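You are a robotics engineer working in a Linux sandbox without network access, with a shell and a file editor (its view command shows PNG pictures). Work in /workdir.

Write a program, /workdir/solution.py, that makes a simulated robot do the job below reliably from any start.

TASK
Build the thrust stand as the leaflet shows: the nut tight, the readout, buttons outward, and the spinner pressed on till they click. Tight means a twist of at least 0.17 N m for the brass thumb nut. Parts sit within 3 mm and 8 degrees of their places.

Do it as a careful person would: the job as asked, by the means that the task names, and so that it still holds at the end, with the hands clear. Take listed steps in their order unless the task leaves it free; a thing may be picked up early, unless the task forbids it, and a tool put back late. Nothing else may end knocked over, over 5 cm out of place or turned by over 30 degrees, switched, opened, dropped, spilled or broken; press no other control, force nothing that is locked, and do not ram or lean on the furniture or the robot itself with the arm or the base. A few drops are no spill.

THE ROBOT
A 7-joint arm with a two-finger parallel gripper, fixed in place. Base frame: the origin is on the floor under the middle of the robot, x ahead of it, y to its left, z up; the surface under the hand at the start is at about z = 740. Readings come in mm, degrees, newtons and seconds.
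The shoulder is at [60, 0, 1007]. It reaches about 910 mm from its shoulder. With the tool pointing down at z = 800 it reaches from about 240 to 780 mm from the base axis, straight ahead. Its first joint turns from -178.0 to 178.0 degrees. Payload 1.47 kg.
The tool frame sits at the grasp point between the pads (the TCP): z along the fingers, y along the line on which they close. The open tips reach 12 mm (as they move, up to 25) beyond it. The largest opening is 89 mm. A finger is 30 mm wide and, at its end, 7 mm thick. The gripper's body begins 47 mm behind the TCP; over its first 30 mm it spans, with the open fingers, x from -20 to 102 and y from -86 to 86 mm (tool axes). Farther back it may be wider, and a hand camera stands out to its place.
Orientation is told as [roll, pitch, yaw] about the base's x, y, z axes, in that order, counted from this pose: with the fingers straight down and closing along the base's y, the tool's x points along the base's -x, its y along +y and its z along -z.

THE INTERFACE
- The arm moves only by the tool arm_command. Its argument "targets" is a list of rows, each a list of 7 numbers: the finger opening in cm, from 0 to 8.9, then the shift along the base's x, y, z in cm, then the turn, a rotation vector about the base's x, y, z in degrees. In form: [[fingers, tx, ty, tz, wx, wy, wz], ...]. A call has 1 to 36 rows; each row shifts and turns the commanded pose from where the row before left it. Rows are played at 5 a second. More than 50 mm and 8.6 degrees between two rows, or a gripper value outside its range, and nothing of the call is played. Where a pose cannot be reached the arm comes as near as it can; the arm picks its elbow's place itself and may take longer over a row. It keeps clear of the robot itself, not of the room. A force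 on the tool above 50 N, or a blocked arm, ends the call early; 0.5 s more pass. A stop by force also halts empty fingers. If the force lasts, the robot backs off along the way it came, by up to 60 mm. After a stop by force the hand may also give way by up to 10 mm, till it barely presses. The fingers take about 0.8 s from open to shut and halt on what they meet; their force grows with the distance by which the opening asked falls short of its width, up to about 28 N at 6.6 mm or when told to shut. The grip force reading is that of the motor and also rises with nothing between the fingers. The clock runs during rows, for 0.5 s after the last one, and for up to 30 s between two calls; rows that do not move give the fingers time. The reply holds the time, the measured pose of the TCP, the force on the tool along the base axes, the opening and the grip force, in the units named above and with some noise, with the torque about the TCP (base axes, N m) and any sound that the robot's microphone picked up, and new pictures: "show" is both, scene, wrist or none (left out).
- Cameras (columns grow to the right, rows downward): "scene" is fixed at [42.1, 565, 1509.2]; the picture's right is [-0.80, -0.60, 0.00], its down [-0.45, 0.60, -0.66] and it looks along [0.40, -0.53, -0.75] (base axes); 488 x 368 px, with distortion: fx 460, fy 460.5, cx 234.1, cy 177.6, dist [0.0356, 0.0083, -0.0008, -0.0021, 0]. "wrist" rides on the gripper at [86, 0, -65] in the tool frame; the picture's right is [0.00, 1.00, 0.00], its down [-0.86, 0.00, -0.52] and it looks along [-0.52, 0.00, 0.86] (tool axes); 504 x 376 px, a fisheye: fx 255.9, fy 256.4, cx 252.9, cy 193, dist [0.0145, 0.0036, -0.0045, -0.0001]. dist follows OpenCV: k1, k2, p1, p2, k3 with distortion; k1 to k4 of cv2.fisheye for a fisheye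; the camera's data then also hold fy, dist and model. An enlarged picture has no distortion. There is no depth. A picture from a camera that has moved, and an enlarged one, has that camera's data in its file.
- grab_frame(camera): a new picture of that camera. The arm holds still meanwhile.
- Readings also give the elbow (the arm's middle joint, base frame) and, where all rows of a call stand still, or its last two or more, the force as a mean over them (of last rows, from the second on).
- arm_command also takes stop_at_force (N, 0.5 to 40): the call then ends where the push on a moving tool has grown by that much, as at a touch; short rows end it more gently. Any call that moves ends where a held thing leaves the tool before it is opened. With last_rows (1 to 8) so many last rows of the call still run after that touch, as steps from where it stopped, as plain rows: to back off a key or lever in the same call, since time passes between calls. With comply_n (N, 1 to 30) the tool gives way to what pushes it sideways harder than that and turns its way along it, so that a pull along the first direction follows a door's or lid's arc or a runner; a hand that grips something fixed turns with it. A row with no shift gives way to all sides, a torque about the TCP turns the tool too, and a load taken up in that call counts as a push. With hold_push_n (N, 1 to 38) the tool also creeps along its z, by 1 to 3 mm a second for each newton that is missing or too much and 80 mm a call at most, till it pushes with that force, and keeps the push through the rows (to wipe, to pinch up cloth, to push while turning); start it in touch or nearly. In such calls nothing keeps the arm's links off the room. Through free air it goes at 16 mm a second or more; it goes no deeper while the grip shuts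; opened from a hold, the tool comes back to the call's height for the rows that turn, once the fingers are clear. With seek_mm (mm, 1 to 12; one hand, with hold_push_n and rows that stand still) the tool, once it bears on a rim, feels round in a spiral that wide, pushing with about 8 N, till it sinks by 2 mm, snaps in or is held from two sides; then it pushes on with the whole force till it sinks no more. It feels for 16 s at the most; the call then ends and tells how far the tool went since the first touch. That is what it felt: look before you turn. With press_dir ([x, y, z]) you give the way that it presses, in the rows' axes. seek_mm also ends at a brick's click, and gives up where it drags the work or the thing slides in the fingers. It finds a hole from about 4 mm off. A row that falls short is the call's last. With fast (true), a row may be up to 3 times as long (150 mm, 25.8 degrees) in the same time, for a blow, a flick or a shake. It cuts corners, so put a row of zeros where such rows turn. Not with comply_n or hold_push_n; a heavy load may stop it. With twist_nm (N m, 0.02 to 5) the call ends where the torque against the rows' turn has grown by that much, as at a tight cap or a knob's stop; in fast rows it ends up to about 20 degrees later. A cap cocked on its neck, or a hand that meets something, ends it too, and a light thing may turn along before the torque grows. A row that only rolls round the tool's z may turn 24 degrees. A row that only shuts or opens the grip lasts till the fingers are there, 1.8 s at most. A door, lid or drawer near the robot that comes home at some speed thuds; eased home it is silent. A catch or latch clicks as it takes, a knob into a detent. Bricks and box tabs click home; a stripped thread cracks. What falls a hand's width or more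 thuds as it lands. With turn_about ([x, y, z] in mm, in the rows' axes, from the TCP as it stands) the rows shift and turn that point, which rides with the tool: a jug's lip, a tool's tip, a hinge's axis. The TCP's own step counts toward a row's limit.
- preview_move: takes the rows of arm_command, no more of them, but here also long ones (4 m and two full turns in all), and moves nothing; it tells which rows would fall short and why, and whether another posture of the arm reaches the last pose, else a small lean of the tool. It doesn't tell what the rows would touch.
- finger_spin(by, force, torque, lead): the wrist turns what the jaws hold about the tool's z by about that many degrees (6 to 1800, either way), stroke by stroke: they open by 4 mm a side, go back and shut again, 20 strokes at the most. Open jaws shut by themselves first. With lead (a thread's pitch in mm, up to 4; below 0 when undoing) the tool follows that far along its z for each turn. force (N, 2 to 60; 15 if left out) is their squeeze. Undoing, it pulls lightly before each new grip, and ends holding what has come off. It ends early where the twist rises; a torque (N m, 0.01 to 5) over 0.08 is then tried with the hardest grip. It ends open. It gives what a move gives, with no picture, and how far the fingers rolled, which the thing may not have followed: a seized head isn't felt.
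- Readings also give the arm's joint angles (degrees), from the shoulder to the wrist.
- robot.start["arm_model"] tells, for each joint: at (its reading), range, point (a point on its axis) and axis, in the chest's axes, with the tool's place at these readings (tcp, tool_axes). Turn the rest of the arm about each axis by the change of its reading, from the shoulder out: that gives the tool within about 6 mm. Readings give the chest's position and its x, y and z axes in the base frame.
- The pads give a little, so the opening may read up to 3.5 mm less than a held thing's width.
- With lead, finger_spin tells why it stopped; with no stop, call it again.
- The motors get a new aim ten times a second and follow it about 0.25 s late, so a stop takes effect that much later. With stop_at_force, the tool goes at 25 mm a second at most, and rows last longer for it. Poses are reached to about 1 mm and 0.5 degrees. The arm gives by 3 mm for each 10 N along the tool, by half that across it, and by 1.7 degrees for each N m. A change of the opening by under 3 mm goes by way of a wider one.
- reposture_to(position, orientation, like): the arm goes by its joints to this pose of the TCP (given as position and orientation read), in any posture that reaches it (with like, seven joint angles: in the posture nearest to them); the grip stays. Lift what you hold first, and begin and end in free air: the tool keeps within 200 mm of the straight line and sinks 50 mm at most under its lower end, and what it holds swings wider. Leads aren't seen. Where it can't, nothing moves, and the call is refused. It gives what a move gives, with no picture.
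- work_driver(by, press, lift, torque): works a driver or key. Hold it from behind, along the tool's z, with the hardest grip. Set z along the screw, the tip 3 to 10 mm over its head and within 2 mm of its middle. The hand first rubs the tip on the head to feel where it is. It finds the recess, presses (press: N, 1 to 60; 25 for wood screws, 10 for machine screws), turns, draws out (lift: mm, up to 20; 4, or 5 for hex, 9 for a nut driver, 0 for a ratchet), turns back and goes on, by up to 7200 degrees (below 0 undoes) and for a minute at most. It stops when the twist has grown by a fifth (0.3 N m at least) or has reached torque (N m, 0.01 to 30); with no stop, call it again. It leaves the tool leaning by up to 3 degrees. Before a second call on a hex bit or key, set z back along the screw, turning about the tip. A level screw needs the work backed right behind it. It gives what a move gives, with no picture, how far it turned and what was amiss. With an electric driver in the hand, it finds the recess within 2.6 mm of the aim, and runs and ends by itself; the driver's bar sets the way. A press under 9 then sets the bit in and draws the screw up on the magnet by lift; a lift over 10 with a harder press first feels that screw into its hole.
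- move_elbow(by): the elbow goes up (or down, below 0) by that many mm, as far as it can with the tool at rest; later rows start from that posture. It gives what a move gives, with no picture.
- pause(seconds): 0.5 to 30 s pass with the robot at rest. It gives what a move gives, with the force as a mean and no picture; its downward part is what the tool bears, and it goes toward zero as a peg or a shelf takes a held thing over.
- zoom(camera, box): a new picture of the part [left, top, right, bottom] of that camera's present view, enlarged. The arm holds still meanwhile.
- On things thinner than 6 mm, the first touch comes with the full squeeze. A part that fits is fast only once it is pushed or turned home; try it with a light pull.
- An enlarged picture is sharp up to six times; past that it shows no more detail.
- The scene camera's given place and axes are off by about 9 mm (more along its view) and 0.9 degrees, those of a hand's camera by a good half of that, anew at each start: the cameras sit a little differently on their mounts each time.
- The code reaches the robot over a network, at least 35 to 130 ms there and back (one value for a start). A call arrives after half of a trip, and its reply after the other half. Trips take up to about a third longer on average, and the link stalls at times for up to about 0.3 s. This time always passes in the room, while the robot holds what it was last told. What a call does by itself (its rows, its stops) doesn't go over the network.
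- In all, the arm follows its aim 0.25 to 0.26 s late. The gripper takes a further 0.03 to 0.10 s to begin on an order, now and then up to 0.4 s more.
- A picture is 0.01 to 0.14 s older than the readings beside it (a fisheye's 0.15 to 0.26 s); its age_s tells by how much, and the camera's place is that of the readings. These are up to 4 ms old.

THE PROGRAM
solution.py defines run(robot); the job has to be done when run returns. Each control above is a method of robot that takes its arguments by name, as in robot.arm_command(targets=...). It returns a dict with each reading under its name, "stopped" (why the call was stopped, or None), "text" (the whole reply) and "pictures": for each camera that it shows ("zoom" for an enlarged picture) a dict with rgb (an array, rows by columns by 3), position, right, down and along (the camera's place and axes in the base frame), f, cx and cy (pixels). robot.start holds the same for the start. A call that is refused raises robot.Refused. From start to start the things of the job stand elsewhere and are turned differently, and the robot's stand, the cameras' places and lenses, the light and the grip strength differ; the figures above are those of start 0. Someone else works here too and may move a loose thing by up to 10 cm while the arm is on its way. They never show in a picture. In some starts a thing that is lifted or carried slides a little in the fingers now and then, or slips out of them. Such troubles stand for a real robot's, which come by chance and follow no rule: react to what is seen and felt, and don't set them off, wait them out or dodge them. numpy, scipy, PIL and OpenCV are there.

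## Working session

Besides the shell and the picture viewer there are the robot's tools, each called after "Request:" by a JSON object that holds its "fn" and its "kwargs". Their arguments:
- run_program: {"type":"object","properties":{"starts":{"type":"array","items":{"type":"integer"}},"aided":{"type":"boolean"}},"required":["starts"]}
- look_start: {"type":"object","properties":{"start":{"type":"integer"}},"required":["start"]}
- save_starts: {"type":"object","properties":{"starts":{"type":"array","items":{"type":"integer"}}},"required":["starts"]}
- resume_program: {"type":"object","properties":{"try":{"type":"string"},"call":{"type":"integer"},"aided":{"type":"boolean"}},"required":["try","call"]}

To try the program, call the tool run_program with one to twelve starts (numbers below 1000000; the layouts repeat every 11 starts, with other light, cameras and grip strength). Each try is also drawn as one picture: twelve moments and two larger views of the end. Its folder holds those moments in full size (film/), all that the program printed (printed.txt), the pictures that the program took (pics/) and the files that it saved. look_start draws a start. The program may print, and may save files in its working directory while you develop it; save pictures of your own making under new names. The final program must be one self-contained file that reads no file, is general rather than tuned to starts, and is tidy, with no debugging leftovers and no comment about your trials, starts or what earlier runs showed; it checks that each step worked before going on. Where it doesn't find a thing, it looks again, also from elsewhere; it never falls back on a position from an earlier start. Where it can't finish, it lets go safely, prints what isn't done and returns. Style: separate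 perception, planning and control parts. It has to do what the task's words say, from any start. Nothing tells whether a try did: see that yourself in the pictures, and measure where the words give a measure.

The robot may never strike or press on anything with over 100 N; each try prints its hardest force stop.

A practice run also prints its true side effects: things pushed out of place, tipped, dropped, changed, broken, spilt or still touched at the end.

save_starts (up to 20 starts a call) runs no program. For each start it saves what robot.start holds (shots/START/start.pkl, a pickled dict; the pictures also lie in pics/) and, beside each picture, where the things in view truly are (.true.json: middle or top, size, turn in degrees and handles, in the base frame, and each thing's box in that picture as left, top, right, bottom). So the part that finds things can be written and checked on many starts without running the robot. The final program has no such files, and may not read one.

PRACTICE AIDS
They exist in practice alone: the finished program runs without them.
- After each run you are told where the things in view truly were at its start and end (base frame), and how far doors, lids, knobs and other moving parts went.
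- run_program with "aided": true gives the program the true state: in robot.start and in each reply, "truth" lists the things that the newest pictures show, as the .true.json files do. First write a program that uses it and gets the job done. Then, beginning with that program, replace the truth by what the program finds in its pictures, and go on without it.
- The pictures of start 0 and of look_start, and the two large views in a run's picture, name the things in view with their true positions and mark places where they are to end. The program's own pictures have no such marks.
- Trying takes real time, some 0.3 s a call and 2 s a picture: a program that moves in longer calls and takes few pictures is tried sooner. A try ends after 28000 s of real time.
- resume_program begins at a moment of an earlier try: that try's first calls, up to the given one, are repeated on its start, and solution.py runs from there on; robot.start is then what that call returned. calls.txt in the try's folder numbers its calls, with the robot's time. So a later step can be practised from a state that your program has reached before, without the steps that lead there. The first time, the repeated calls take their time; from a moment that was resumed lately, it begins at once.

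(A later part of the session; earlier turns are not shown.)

```bash
cd /workdir; cat src/e_plan.py
```

```text
# ======================================================================================================
# Planning
# ======================================================================================================

STANDOFF = 55.0
LIFT = 45.0
RAKE_STROKE = 40.0
STRAIGHTEST_ELBOW, TIGHTEST_ELBOW = 45.0, 158.0
SIGHT = turn(-Y * (CAMERA_TILT - 6)) @ Z


class Chain:
    """The arm's joints and links, from the model that the robot gives."""

    def __init__(self, start):
        model = start["arm_model"]
        chest = pose(np.transpose(start["chest axes"]), start["chest position"])
        self.at, self.limits = np.array(model["at"]), np.array(model["range"])
        self.points, self.axes = apply(chest, model["point"]), unit(model["axis"]) @ chest[:3, :3].T
        self.tool = chest @ pose(np.transpose(model["tool_axes"]), model["tcp"])
        self.shoulder = self.points[0]
        stretched = np.where(np.arange(7) == 3, STRAIGHTEST_ELBOW, self.at)
        self.span = np.linalg.norm(self.forward(stretched)[1][5] - self.shoulder)
        wrist = apply(inverse(self.tool), self.points[5])
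        self.wrist_back, self.wrist_aside = -wrist[2], np.linalg.norm(wrist[:2])

    def forward(self, angles):
        """The tool's pose, and a point and the direction of each joint's axis."""
        frame, points, axes = np.eye(4), [], []
        for point, axis, rotation in zip(self.points, self.axes, turn(self.axes * (angles - self.at)[:, None])):
            points.append(frame[:3, :3] @ point + frame[:3, 3])
            axes.append(frame[:3, :3] @ axis)
            frame = turned_about(np.eye(4), points[-1], frame[:3, :3] @ rotation @ frame[:3, :3].T) @ frame
        return frame @ self.tool, np.array(points), np.array(axes)

    def azimuth(self, point):
        return heading(point - self.shoulder)

    def yaw_of(self, tool, last_joint=0.0):
        """The tool's turn about the vertical, counted on past a full turn as the last joint allows."""
        yaw = turn_of(aligning(tool[:3, 2], -Z) @ tool[:3, :3] @ TOOL_DOWN)[2]
        middle = self.azimuth(tool[:3, 3]) - 180 - last_joint
        return middle + wrapped(yaw - middle)

    def spans(self, tools):
        """Whether the arm is long enough for a pose, or for each of many."""
        axis = tools[..., :3, 2]
        offset = tools[..., :3, 3] - self.wrist_back * axis - self.shoulder
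        aside = np.linalg.norm(np.cross(offset, axis), axis=-1) - self.wrist_aside
        return np.hypot((offset * axis).sum(-1), aside) < self.span

    def solve(self, tool, angles=None):
        """Joint angles that reach a pose with the elbow high and some room left at every joint, or None."""
        if not self.spans(tool):
            return None
        if angles is None:
            azimuth = self.azimuth(tool[:3, 3])
            angles = np.array([azimuth, 15, 0, 100, 0, 50, azimuth - self.yaw_of(tool) - 180])
        for _ in range(30):
            frame, points, axes = self.forward(angles)
            error = np.r_[tool[:3, 3] - frame[:3, 3], 4 * turn_of(tool[:3, :3] @ frame[:3, :3].T)]
            if np.linalg.norm(error) < 1.5:
                inside = (angles > self.limits[:, 0] + 8) & (angles < self.limits[:, 1] - 8)
                easy = STRAIGHTEST_ELBOW < angles[3] < TIGHTEST_ELBOW and abs(angles[2]) < 30
                return angles if inside.all() and easy else None
            rates = np.r_[np.radians(np.cross(axes, frame[:3, 3] - points)).T, 4 * axes.T]
            reluctance = np.diag([0.02, 0.02, 1.0, 0.02, 0.05, 0.02, 0.02])
            step = np.linalg.solve(rates.T @ rates + reluctance, rates.T @ error - 0.03 * np.eye(7)[2] * angles[2])
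            angles = angles + step / max(1, np.abs(step).max() / 25)
        return None

    def links(self, angles):
        """The middles of balls that cover the forearm and the wrist."""
        frame, points, _ = self.forward(angles)
        corners = [points[3], points[5], apply(frame, -245 * Z), apply(frame, -170 * Z)]
        return np.concatenate([np.linspace(a, b, count) for a, b, count in zip(corners, corners[1:], (7, 2, 2))])

    def way(self, start, goal, fractions, last_joint=0.0):
        """Poses along the straight way from start to goal, turning the way round that the last joint can go."""
        ends = [np.r_[frame[:3, 3], turn_of(aligning(-Z, frame[:3, 2])), self.yaw_of(frame, joint)]
                for frame, joint in ((start, last_joint), (goal, 0.0))]
        if abs(wrapped(ends[1][6] - ends[0][6])) < 3 and abs(last_joint) > 120:
            ends[1][6] = ends[0][6] + wrapped(ends[1][6] - ends[0][6])
        states = ends[0] + np.outer(fractions, ends[1] - ends[0])
        return [pose(turn(state[3:6]) @ turn(Z * state[6]) @ TOOL_DOWN, state[:3]) for state in states]

    def effort(self, start, goal, last_joint=0.0):
        """How far, in mm, and by how many degrees the tool has to go from start to goal."""
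        poses = self.way(start, goal, np.linspace(0, 1, 5), last_joint)
        degrees = sum(np.linalg.norm(turn_of(b[:3, :3] @ a[:3, :3].T)) for a, b in zip(poses, poses[1:]))
        return float(np.linalg.norm(goal[:3, 3] - start[:3, 3])), float(degrees)


@dataclass
class Load:
    """A part in the fingers, with its pose in the tool's frame."""
    part: Part
    frame: np.ndarray
    width: float


@dataclass
class Move:
    """A way to take a part: the tool's pose in the part's frame, and where the part is to go."""
    grip: np.ndarray
    width: float
    opening: float
    goal: np.ndarray
    fits: bool


class Grips:
    """All the ways to hold a part: the tool's poses in its frame, with their widths and costs."""

    def __init__(self, part):
        tools, widths, costs = [], [], []
        for hold, side in product(part.holds, (1, -1)):
            y = side * hold.axis
            for z in turn(np.outer(np.arange(0, 360, 7.5), y)) @ (X if abs(y[2]) > 0.5 else -Z):
                x = np.cross(y, z)
                for aside, deeper in product((0, 6, -6, 10, -10), (0, 4, -1.5)):
                    origin = hold.spot - z * (tip_reach(hold.width) - hold.depth - deeper) - x * aside
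                    tools.append(pose(np.c_[x, y, z], origin))
                    widths.append(hold.width)
                    costs.append(hold.cost + 0.2 * aside ** 2 + (6 if deeper else 0))
        self.part, self.tools, self.widths, self.costs = part, np.array(tools), np.array(widths), np.array(costs)

    def tilts(self, up):
        """The tool's angles from the vertical when the part's direction up is on top."""
        return np.degrees(np.arccos(np.clip(-self.tools[:, :3, 2] @ up, -1, 1)))

    def over_ground(self, up):
        """How far the hand's lowest corners stay over a flat surface under the part."""
        heights = np.zeros(len(self.tools))
        for width in np.unique(self.widths):
            these = self.widths == width
            corners = np.concatenate([box_surface(middle, np.array(size), 1e3)
                                      for middle, size in finger_boxes(width) + BODY_BOXES])
            heights[these] = (up @ self.tools[these, :3, :3] @ corners.T).min(1) + self.tools[these, :3, 3] @ up
        return heights - (self.part.shape.points @ up).min()

    def usable(self, up):
        return (self.tilts(up) < 68) & (self.over_ground(up) > 0.5)

    def turns_needed(self, up):
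        """How many times the part has to be put down before it stands upright, 3 for more than twice."""
        if up[2] > 0.9:
            return 0
        usable = self.usable(up)
        after = [stand for stand in self.part.stands if (usable & self.usable(stand)).any()]
        if any(stand[2] > 0.9 for stand in after):
            return 1
        return 2 if any((self.usable(stand) & self.usable(Z)).any() for stand in after) else 3


grips_of = cache(Grips)


class Planner:
    """Chooses poses and ways that the arm can reach without touching what the scene holds."""

    def __init__(self, chain, scene):
        self.chain, self.scene = chain, scene

    def _hand(self, tool, opening, load=None):
        points, radii = hand_points(round(opening))
        if load:
            held = apply(load.frame, load.part.shape.points[::3])
            points, radii = np.r_[points, held], np.r_[radii, np.zeros(len(held))]
        return apply(tool, points), radii

    def clearance(self, tools, opening, skip=None, load=None, least=-np.inf):
        """The least room around the hand and the arm along poses; it stops counting once that is under least."""
        room = min(self.scene.clearance(*self._hand(tools[0], opening, load), skip), FAR)
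        angles = None
        for index, tool in enumerate(tools):
            if index:
                room = min(room, self.scene.clearance(*self._hand(tool, opening, load), skip))
            if room < least:
                break
            angles = self.chain.solve(tool, angles)
            if angles is None:
                return -np.inf
            room = min(room, self.scene.clearance(self.chain.links(angles), LINK_RADIUS, skip))
        return room

    def raised(self, tool, opening, load, extra):
        """The pose over tool that keeps the headroom, drawn toward the arm as far as its reach needs."""
        lowest = self._hand(tool, opening, load)[0][:, 2].min()
        headroom = CARRY_HEADROOM if load else self.scene.headroom
        tool = shifted(tool, Z * max(0.0, self.scene.table + headroom + extra - lowest))
        inward = -facing(self.chain.azimuth(tool[:3, 3]))
        for pull in range(0, 200, 25):
            if self.chain.solve(shifted(tool, pull * inward)) is not None:
                return shifted(tool, pull * inward)
        return tool

    def route(self, start, goal, opening, load, last_joint):
        """The corners of a clear way from start to goal, the lowest one found, or None."""
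        skip = load.part if load else None
        ends = min(self.scene.clearance(*self._hand(tool, opening, load), skip) for tool in (start, goal))
        for extra, inward in product((0, 40, 80, 130, 190), (False, True)):
            corners = [self.raised(tool, opening, load, extra) for tool in (start, goal)]
            if inward:
                middle = self.chain.way(*corners, [0.5], last_joint)[0]
                middle[:2, 3] = (self.chain.shoulder + 430 * facing(self.chain.azimuth(middle[:3, 3])))[:2]
                corners.insert(1, self.raised(middle, opening, load, extra))
            corners.append(goal)
            legs = zip([start] + corners, corners, [last_joint, last_joint] + [0.0] * 2)
            needs = [min(8.0, ends - 1)] + [14.0] * (len(corners) - 2) + [min(8.0, ends - 1)]
            if all(self._leg_is_clear(*leg, opening, load, need) for leg, need in zip(legs, needs)):
                return corners
        return None

    def _leg_is_clear(self, start, goal, last_joint, opening, load, need):
        length, degrees = self.chain.effort(start, goal, last_joint)
        if length + degrees < 1:
            return True
        count = 2 + int(length / 25 + degrees / 12)
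        tools = self.chain.way(start, goal, np.arange(1, count + 1) / count, last_joint)
        skip = load.part if load else None
        if abs(last_joint) > 140:
            awkward = [tool for tool in tools[:-1] if self.chain.solve(tool) is None]
            if any(self.scene.clearance(*self._hand(tool, opening, load), skip) < need for tool in awkward):
                return False
            tools = tools[len(awkward):]
        return self.clearance(tools, opening, skip, load, need) >= need

    def viewpoints(self, point, distance, cost_of, skip=None):
        """Tool poses that give a free view of a point, the cheapest by cost_of(tool, roll, pitch) first."""
        options = []
        for roll, pitch, farther in product(range(20, 341, 20), (25, 12, 0, -12, -25), (0, 50, 110)):
            rotation = turn(Z * (self.chain.azimuth(point) - roll)) @ turn(Y * pitch) @ TOOL_DOWN
            tool = pose(rotation, point - rotation @ ((distance + farther) * SIGHT + CAMERA_IN_TOOL[:3, 3]))
            options.append((-cost_of(tool, roll, pitch) - 2 * farther, tool))
        around = point + grid(10, 10)
        for _, tool in ranked(options):
            lowest = self._hand(tool, MAX_OPENING)[0][:, 2].min()
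            if (lowest > self.scene.table + self.scene.headroom - 10
                    and unhidden((tool @ CAMERA_IN_TOOL)[:3, 3], around, self.scene.things(skip)).mean() > 0.7
                    and self.clearance([tool], MAX_OPENING, least=16) >= 16):
                yield tool

    def opening_for(self, part, frame, grip, width, need):
        """The opening with which the hand gets to a grip, and lifts the part, with need to spare, or None."""
        tool, closed = frame @ grip, round(width + 1)
        if part.shape.distance(apply(grip, hand_points(closed)[0])).min() < 0:
            return None
        if self.clearance([shifted(tool, Z * up) for up in (0, LIFT / 2, LIFT)], closed, part, least=need) < need:
            return None
        approach = [tool @ pose(origin=-Z * back) for back in (0, 15, 32, STANDOFF)]
        for opening in np.minimum(width + np.array([18, 13, 9, 6]), MAX_OPENING):
            if opening - width >= min(2 * need, MAX_OPENING - width):
                if self.clearance(approach, opening, part, least=need) >= need:
                    return float(opening)
        return None

    def can_leave(self, part, goal, grip, width, need):
        """Whether the hand can bring a part down to goal, open, and draw back."""
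        tool = goal @ grip
        opening = min(width + 10, MAX_OPENING)
        back = [tool @ pose(origin=-Z * distance) for distance in (0, 25, STANDOFF)]
        return all(self.clearance(tools, wide, part, least=need) >= need
                   for tools, wide in ((back, opening), ([tool, shifted(tool, Z * (LIFT + part.entry))], width)))

    def seat_for(self, part, grip, width, near, need=2.5):
        """The seat that the hand can serve with a grip with the least turn from the pose near, or None."""
        def cost(seat):
            yaw = self.chain.yaw_of(seat @ grip)
            return abs(yaw - self.chain.yaw_of(near)) + 1.5 * abs(self.chain.azimuth(seat[:3, 3]) - yaw - 180)

        seats = sorted(self.scene.seats(part), key=cost)
        return next((seat for seat in seats if self.can_leave(part, seat, grip, width, need)), None)

    def free_spots(self, part, near):
        """Places on the board, in easy reach, with the most room around them."""
        spots = []
        for spot in apply(self.scene.board, grid(240, 20)):
            border = np.min(np.divide(BOARD_SIZE, 2) - np.abs(apply(inverse(self.scene.board), spot)[:2]))
            reach = np.linalg.norm((spot - self.chain.shoulder)[:2])
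            if border > part.shape.radius and 300 < reach < 660:
                room = min(shape.distance(apply(inverse(frame), [spot + 10 * Z]))[0]
                           for shape, frame in self.scene.things(part))
                if room > part.shape.radius + 12:
                    spots.append((min(room, 100) - 0.1 * abs(reach - 540) - 0.05 * np.linalg.norm(spot - near), spot))
        chosen = []
        for _, spot in ranked(spots):
            if len(chosen) < 3 and all(np.linalg.norm(spot - other) > 80 for other in chosen):
                chosen.append(spot)
        return chosen

    def stand_for(self, part, up, grip, width, spots, need=2.5):
        """A pose on one of spots, with the direction up on top, at which a grip can leave a part, or None."""
        for swing, spot in product((0, 30, -30, 60, -60, 90, -90, 135, -135, 180), spots):
            tool = resting(part.shape, up, 0, spot) @ grip
            leaning = angle_between(tool[:3, 2], -Z) > 5
            yaw = self.chain.azimuth(spot) + swing - heading(tool[:3, 2] if leaning else tool[:3, 0])
            goal = resting(part.shape, up, yaw, spot)
            if self.can_leave(part, goal, grip, width, need):
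                return goal
        return None

    def next_move(self, part, failed):
        """The next move that brings a part nearer to its seat, or None; failed lists tool poses to avoid.

        A part that cannot be taken from straight above is first put down where, and as, it can be. It is
        fitted with a slanting hand only where that has not helped.
        """
        frame, grips = self.scene.places[part], grips_of(part)
        up, spots = frame[2, :3], self.free_spots(part, frame[:3, 3])
        costs = grips.costs + 0.01 * grips.tilts(up) ** 2
        for index, grip in enumerate(grips.tools if failed else ()):
            costs[index] += 60 * sum(np.abs(frame @ grip - tool)[:3].max(0) @ (3, 3, 3, 0.1) < 1.5 for tool in failed)
        usable, slant = grips.usable(up) & self.chain.spans(frame @ grips.tools), grips.tilts(Z)
        turns = grips.turns_needed(rest_of(part, frame))
        stands = sorted(part.stands + (rest_of(part, frame),) * (turns > 0), key=grips.turns_needed)
        plans = [(None, usable & (slant < 1))]
        plans += [(stand, usable & grips.usable(stand)) for stand in stands if grips.turns_needed(stand) <= turns]
        handy = any(np.linalg.norm((spot - self.scene.middle(part))[:2]) < 30 for spot in spots)
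        rank = 1 + sum(grips.turns_needed(stand) < turns for stand in stands) if handy else len(plans)
        plans.insert(rank, (None, usable & (slant >= 1) & (slant < 95)))
        for (stand, allowed), need in product(plans, (5.0, 2.5)):
            total = costs + 0.01 * grips.tilts(Z if stand is None else stand) ** 2
            for index in [index for index in np.argsort(total) if allowed[index]][:400]:
                grip, width = grips.tools[index], grips.widths[index]
                opening = self.opening_for(part, frame, grip, width, need)
                if opening:
                    goal = (self.seat_for(part, grip, width, frame @ grip) if stand is None
                            else self.stand_for(part, stand, grip, width, spots))
                    if goal is not None:
                        return Move(grip, width, opening, goal, stand is None)
        return None

    def rake_for(self, part):
        """The ends of a level stroke of the shut fingers that pushes a hemmed-in part into the open, or None."""
        scene, middle = self.scene, self.scene.middle(part)
        points = apply(scene.places[part], part.shape.points)
        foot, top = points[:, 2].min(), points[:, 2].max()

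        def merit(way):
            room = min(scene.clearance(points + share * RAKE_STROKE * way + 6 * Z, skip=part) for share in (0.4, 1))
            return room - 0.03 * np.linalg.norm(middle + RAKE_STROKE * way - scene.board[:3, 3])

        ways = sorted((facing(angle) for angle in range(0, 360, 20)), key=merit, reverse=True)
        for way, rise, back, flip in product(ways, (4, 11, 18), (10, 18, 28), (90, -90)):
            origin = middle + way * (((points - middle) @ way).min() - back)
            start = pose(turn(Z * (heading(way) + flip)) @ TOOL_DOWN, (*origin[:2], foot + rise + tip_reach(0)))
            end = shifted(start, way * (RAKE_STROKE + back - 7))
            if (foot + rise < top - 1.5 and self.clearance([start, shifted(start, Z * LIFT)], 0, least=2) >= 2
                    and self.clearance(self.chain.way(start, end, (0.3, 0.6, 1)), 0, part, least=2) >= 2):
                return start, end
        return None

    def swing_for(self, near):
        """The poses by which fingers astride one blade turn the propeller into line, or None."""
        frame = self.scene.places[PROPELLER]
        seat = self.scene.nearest_seat(PROPELLER, frame)
        twist = wrapped(heading(frame[:3, 0]) - heading(seat[:3, 0]))
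        options = []
        for blade, flip in product((1, -1), (0, 180)):
            end = seat @ pose(turn(Z * flip) @ TOOL_DOWN, (blade * BLADE_GRIP, 0, tip_reach(BLADE_WIDTH) - 2))
            angles = np.linspace(twist, 0, 2 + int(abs(twist) / 10))
            tools = [turned_about(end, seat[:3, 3], turn(Z * angle)) for angle in angles]
            yaws = [self.chain.yaw_of(tool) for tool in (near, tools[0], tools[-1])]
            if abs(yaws[2] - yaws[1]) < 100 and self.clearance(tools, BLADE_WIDTH + 10, PROPELLER, least=2) >= 2:
                options.append((-abs(yaws[1] - yaws[0]), tools))
        return ranked(options)[0][1] if options else None
```

```bash
cd /workdir; sed -n 1,330p src/f_act.py
```

```text
# ======================================================================================================
# Control
# ======================================================================================================

class Trouble(Exception):
    """A step did not go as planned."""


class Arm:
    """Moves the tool by poses, in the base frame as the wrist camera gives it."""
    ROWS_IN_CALL = 36

    def __init__(self, robot):
        self.robot, self.reading, self.chain, self.rig = robot, robot.start, Chain(robot.start), Rig()
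        self.biases, self.sounds = [], []
        self._note_bias(robot.start["pictures"]["wrist"])
        self.aim, self.grip = self.tool, min(self.opening, MAX_OPENING)

    def _read_tool(self):
        rotation = Rotation.from_euler("xyz", self.reading["orientation"], degrees=True).as_matrix()
        return pose(rotation @ TOOL_DOWN, self.reading["position"])

    def _note_bias(self, picture):
        seen, read = given_tool(picture), self._read_tool()
        self.biases.append(np.r_[seen[:3, 3] - read[:3, 3], turn_of(seen[:3, :3] @ read[:3, :3].T)])

    @property
    def tool(self):
        bias, read = np.median(self.biases, 0), self._read_tool()
        return pose(turn(bias[3:]) @ read[:3, :3], read[:3, 3] + bias[:3])

    @property
    def opening(self):
        return self.reading["gripper_width"]

    @property
    def angles(self):
        return np.array(self.reading["joint angles"])

    @property
    def is_holding(self):
        return self.grip == 0 and self.opening > 5

    def _note(self, reply):
        self.reading = reply
        if reply.get("heard"):
            self.sounds.append(str(reply["heard"]))
        if reply["stopped"]:
            self.aim = self.tool
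        return reply["stopped"]

    def _play(self, poses, **options):
        """Goes through poses, one for each row; gives the reason if that was stopped."""
        for first in range(0, len(poses), self.ROWS_IN_CALL):
            rows = []
            for target in poses[first:first + self.ROWS_IN_CALL]:
                shift, rotation = target[:3, 3] - self.aim[:3, 3], target[:3, :3] @ self.aim[:3, :3].T
                rows.append(np.round(np.r_[self.grip / 10, shift / 10, turn_of(rotation)], 5).tolist())
                self.aim = target
            stopped = self._note(self.robot.arm_command(targets=rows, **options))
            if stopped:
                return stopped
        return None

    def _eased(self, start, goal, step, last_joint):
        length, degrees = self.chain.effort(start, goal, last_joint)
        if length + degrees < 0.05:
            return []
        count = int(np.ceil(max(length / step, degrees / 7.5))) + 2
        speeds = np.minimum(3, np.minimum(np.arange(count) + 1, count - np.arange(count)))
        return self.chain.way(start, goal, np.cumsum(speeds) / speeds.sum(), last_joint)

    def travel(self, corners, step=45.0, opening=None):
        """Goes through free air by corners and comes to rest; the opening changes after the first leg."""
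        legs = [self._eased(start, goal, step, joint) for start, goal, joint
                in zip([self.aim] + corners, corners, [self.angles[6]] * 2 + [0.0] * len(corners))]
        legs[-1] += [corners[-1]] * 2
        for leg in legs:
            held = self.opening if self.is_holding and opening is None else None
            if stopped := self._play(leg):
                raise Trouble(stopped)
            if held and abs(self.opening - held) > 2.5:
                raise Trouble("it has slipped in the fingers")
            self.grip = self.grip if opening is None else opening
        missed = np.linalg.norm((self.tool - self.aim)[:3, 3])
        self._correct_aim()
        if missed > 15:
            raise Trouble("the arm did not get there")

    def _correct_aim(self):
        """Learns by how much the robot's own aim differs from this one; small differences are mostly friction."""
        tool = self.tool
        shift, rotation = (tool - self.aim)[:3, 3], turn_of(tool[:3, :3] @ self.aim[:3, :3].T)
        share = 1.0 if np.linalg.norm(shift) > 4 or np.linalg.norm(rotation) > 2 else 0.35
        self.aim = pose(turn(share * rotation) @ self.aim[:3, :3], self.aim[:3, 3] + share * shift)

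    def feel(self, goal, force, step=2.0):
        """Goes slowly toward goal till the tool meets a force; tells whether it met one."""
        count = max(1, int(np.ceil(self.chain.effort(self.aim, goal, self.angles[6])[0] / step)))
        stopped = self._play(self.chain.way(self.aim, goal, np.arange(1, count + 1) / count, self.angles[6]),
                             stop_at_force=force)
        if stopped and "force" not in stopped:
            raise Trouble(stopped)
        return bool(stopped)

    def push(self, force, rows=8):
        """Presses straight down with a force, giving way to all sides, then eases off."""
        for newtons, count in ((force, rows), (1, 4)):
            self._play([self.aim] * count, hold_push_n=newtons, press_dir=[0, 0, -1], comply_n=1.5)
        self.aim = self.tool

        """Opens the fingers to a width, or shuts them with their full force at 0."""
        self.grip = float(opening)
        self._play([self.aim] * 2)

    def spin(self, degrees, lead, torque):
        """Screws what is between the fingers; tells whether the twist rose to torque."""
        stopped = self._note(self.robot.finger_spin(by=degrees, force=15, torque=torque, lead=lead))
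        self.aim, self.grip = self.tool, self.opening
        return bool(stopped) and "twist" in stopped

    def raise_elbow(self):
        """Brings the elbow back up if the arm has let it sink."""
        angles = self.chain.solve(self.tool)
        sunk = 0 if angles is None else self.chain.forward(angles)[1][3, 2] - self.reading["elbow"][2]
        if sunk > 15:
            with suppress(self.robot.Refused):
                self._note(self.robot.move_elbow(by=float(sunk + 10)))

    def reposture(self, goal):
        """Goes by the joints to a pose in wide free air, in the posture that the plans count on."""
        angles = self.chain.solve(goal)
        orientation = Rotation.from_matrix(goal[:3, :3] @ TOOL_DOWN).as_euler("xyz", degrees=True)
        with suppress(self.robot.Refused):
            self._note(self.robot.reposture_to(position=goal[:3, 3].tolist(), orientation=orientation.tolist(),
                                               like=angles.tolist()))
            self.aim = self.tool

    def picture(self, point, radius):
        """An enlarged wrist picture of what lies within radius of a point."""
        lens = self.robot.start["pictures"]["wrist"]
        height, width = lens["rgb"].shape[:2]
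        local = apply(inverse(self.tool @ CAMERA_IN_TOOL @ self.rig.correction), point)
        middle = (lens["cx"], lens["cy"]) + lens["f"] * np.radians(angle_between(local, Z)) * unit(local[:2])
        half = int(np.clip(lens["f"] * np.arctan(radius / np.linalg.norm(local)), 42, height / 2 - 1))
        left, top = (int(np.clip(at - half, 0, size - 2 * half)) for at, size in zip(middle, (width, height)))
        picture = self.robot.zoom(camera="wrist", box=[left, top, left + 2 * half, top + 2 * half])["pictures"]["zoom"]
        self._note_bias(picture)
        return View(picture, self.rig, self.opening)


class Eyes:
    """Takes the pictures that keep the scene up to date."""
    WIDE = 420.0
    CLOSE = 195.0
    CREDIBLE = 0.33

    def __init__(self, arm, scene, planner):
        self.arm, self.scene, self.planner = arm, scene, planner
        self.close_views, self.last_seen, self.is_oriented = {}, {}, False

    def go(self, goal, opening=None, load=None):
        """Takes the hand to a pose by a clear way."""
        if not load and abs(self.arm.angles[2]) > 60:
            self.stand_clear()
        width = load.width if load else opening
        corners = self.planner.route(self.arm.tool, goal, width, load, self.arm.angles[6])
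        if corners is None:
            raise Trouble("there is no clear way")
        self.arm.travel(corners, 30.0 if load else 45.0, opening)
        self.arm.raise_elbow()

    def stand_clear(self):
        """Lifts the empty hand over the whole stand, and sets the arm's posture right if it has drifted."""
        arm, chain = self.arm, self.arm.chain
        with suppress(Trouble):
            arm.travel([self.planner.raised(arm.tool, arm.opening, None, STAND_HEADROOM - self.scene.headroom)], 30)
        if chain.solve(arm.tool) is None or abs(arm.angles[2]) > 40:
            azimuth = chain.azimuth(arm.tool[:3, 3])
            spot = chain.shoulder * (1, 1, 0) + 400 * facing(azimuth) + Z * (self.scene.table + 360)
            with suppress(Trouble):
                arm.travel([pose(arm.tool[:3, :3], spot)], 30)
            arm.reposture(pose(turn(Z * (azimuth - 180)) @ TOOL_DOWN, spot))

    def look(self, point, radius, distance, wish, skip=None):
        """A view of a point from the free viewpoint that suits wish(sight, roll, pitch) best, or None."""
        start = self.arm.tool
        yaw = self.arm.chain.yaw_of(start, self.arm.angles[6])

        def cost(tool, roll, pitch):
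            swing = abs(self.arm.chain.azimuth(point) - roll - yaw)
            return wish(tool[:3, :3] @ SIGHT, roll, pitch) + 0.3 * swing + 0.1 * np.linalg.norm((tool - start)[:3, 3])

        for tool in islice(self.planner.viewpoints(point, distance, cost, skip), 4):
            with suppress(Trouble):
                self.go(tool, MAX_OPENING)
                return self.arm.picture(point, radius)
        return None

    def overlook(self, points, slant=0.0):
        """Wide views from above onto points."""
        def wish(sight, *_):
            return 3 * abs(angle_between(sight, -Z) - slant)

        self.stand_clear()
        return [view for point in points if (view := self.look(point, 240, self.WIDE, wish))]

    def whole_table(self, offset=0):
        rows = ((-90 - offset, range(360 + offset, -400 - offset, -180)), (130 + offset, range(-360, 400, 180)))
        return apply(self.scene.base, [(x, y, 0) for y, xs in rows for x in xs])

    def survey(self):
        """Finds the base, the board, the leaflet and the parts, and corrects the camera's mount on the way."""
        scene, views = self.scene, []
        scene.places, scene.base, scene.headroom = {}, None, UNKNOWN_HEADROOM
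        for azimuth in (15, -25, 55, 0, 35, -60):
            views += self.overlook([self.arm.chain.shoulder * (1, 1, 0) + 500 * facing(azimuth) + scene.table * Z])
            scene.base = find_base(views, scene.table)
            if scene.base is not None:
                break
        else:
            raise LookupError("the base is not to be found")
        views += self.overlook(self.whole_table())
        scene.base = refine(BASE, scene.base, nearest_views(views, scene.base[:3, 3], 6), (12, 9, 7, 5, 4), LEVEL)
        scene.leaflet = find_leaflet(views, scene.base)
        headroom = LOOSE_HEADROOM if scene.leaflet is not None else UNKNOWN_HEADROOM / 2
        scene.headroom = STAND_HEADROOM if scene.fitted else headroom
        self.calibrate()
        for part in scene.fitted:
            self.place(part, scene.seats(part)[0])
        scene.headroom = headroom
        if scene.leaflet is not None:
            scene.leaflet = settle_flat(LEAFLET, scene.leaflet, scene.table, views, ())[1]
        scene.board = find_board(views, scene.base)
        scene.clutter = find_clutter(views, scene.table, scene.things())
        self.take_stock(views)
        self.is_oriented = True

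    def calibrate(self):
        scene = self.scene
        stances = [(90, 25), (90, -12), (180, 0), (270, -12), (270, 25), (330, 0)]
        if self.arm.angles[6] > 0:
            stances = [(360 - roll, pitch) for roll, pitch in stances]
        views = [self.look(apply(scene.base, 20 * Z), 105, 230,
                           lambda _, roll, pitch: 2 * abs(roll - stance[0]) + 6 * abs(pitch - stance[1]))
                 for stance in stances]
        views = [view for view in views if view]
        scene.base = calibrate(self.arm.rig, scene.base, views)
        scene.table = scene.base[2, 3] - BOARD_THICKNESS
        if quality(BASE, scene.base, views) < self.CREDIBLE:
            raise Trouble("the base does not look as it should")

    def take_stock(self, views):
        """Looks in wide views for the loose parts that are unknown or no longer where they were."""
        scene = self.scene
        floor = Floor(views, scene.table + 20, scene.things()[:2])
        for part in sorted(STEPS, key=lambda part: (not part.colour, -part.shape.radius)):
            if part in scene.places:
                near = nearest_views(views, scene.middle(part), 3, scene.things(part))
                if (part in scene.fitted or len(near) < 2
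                        or quality(part.shape, scene.places[part], near, scene.things(part), 2.0) > 0.3):
                    continue
            merit, frame = sight_part(part, floor, scene)
            if merit > 0.25:
                self.place(part, frame)
        return floor

    def place(self, part, frame, views=()):
        self.scene.places[part], self.close_views[part] = frame, list(views)

    def lose(self, part, point):
        self.scene.places.pop(part, None)
        self.last_seen[part] = point

    def close_look(self, part, point, others):
        """A near view of a part from another side than the views others."""
        def wish(sight, *_):
            apart = [angle_between(sight, point - view.eye) for view in others]
            return 2 * abs(angle_between(sight, -Z) - 32) + 8 * sum(max(0.0, 48 - angle) for angle in apart)

        return self.look(point, part.shape.radius + 24, self.CLOSE, wish, part)

    def inspect(self, part):
        """Measures a part from near; tells whether it is about where it was thought to be."""
        scene, views, point, score = self.scene, [], self.scene.middle(part), 0.0
        for count in (2, 3):
            for _ in range(count - len(views)):
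                views += filter(None, [self.close_look(part, point, views)])
            if not views:
                break
            score, frame = polish(part, scene.places[part], views, scene.things(part))
            if score < SURE or not self.close_views[part]:
                found = fit_part(part, point, 14, views, scene)
                score, frame = found if found[0] > score + 0.02 else (score, frame)
            if score > SURE or score < 0.7 * self.CREDIBLE:
                break
        if score < self.CREDIBLE or max(scene.over_levels(part, frame)) < -4:
            self.lose(part, point)
            return False
        self.place(part, grounded(part, frame, views, scene), views)
        return True

    def locate(self, part):
        """Measures a part; if it is not where it was, looks around there and then over the whole table."""
        scene = self.scene
        if part in scene.places and self.inspect(part):
            return
        searches = [(self.whole_table(), 10), (self.whole_table(80), 25)]
        if (last := self.last_seen.get(part)) is not None:
            around = [(*(last + 80 * facing(angle))[:2], scene.table) for angle in (45, 135, 225, 315)]
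            searches.insert(0, (np.array(around), 0))
        for points, slant in searches:
            floor, tried = self.take_stock(self.overlook(points, slant)), []
            for _ in range(3):
                if part not in scene.places:
                    merit, frame = sight_part(part, floor, scene, tried)
                    if merit < 0.15:
                        break
                    self.place(part, frame)
                tried.append(scene.middle(part))
                if self.inspect(part):
                    return
            if last is not None and scene.is_over_seat(part, last, 40):
                self.place(part, scene.seats(part)[0])
                if self.inspect(part):
                    return
        raise LookupError(f"the {part.name} is not to be found")

    def confirm(self, part):
```

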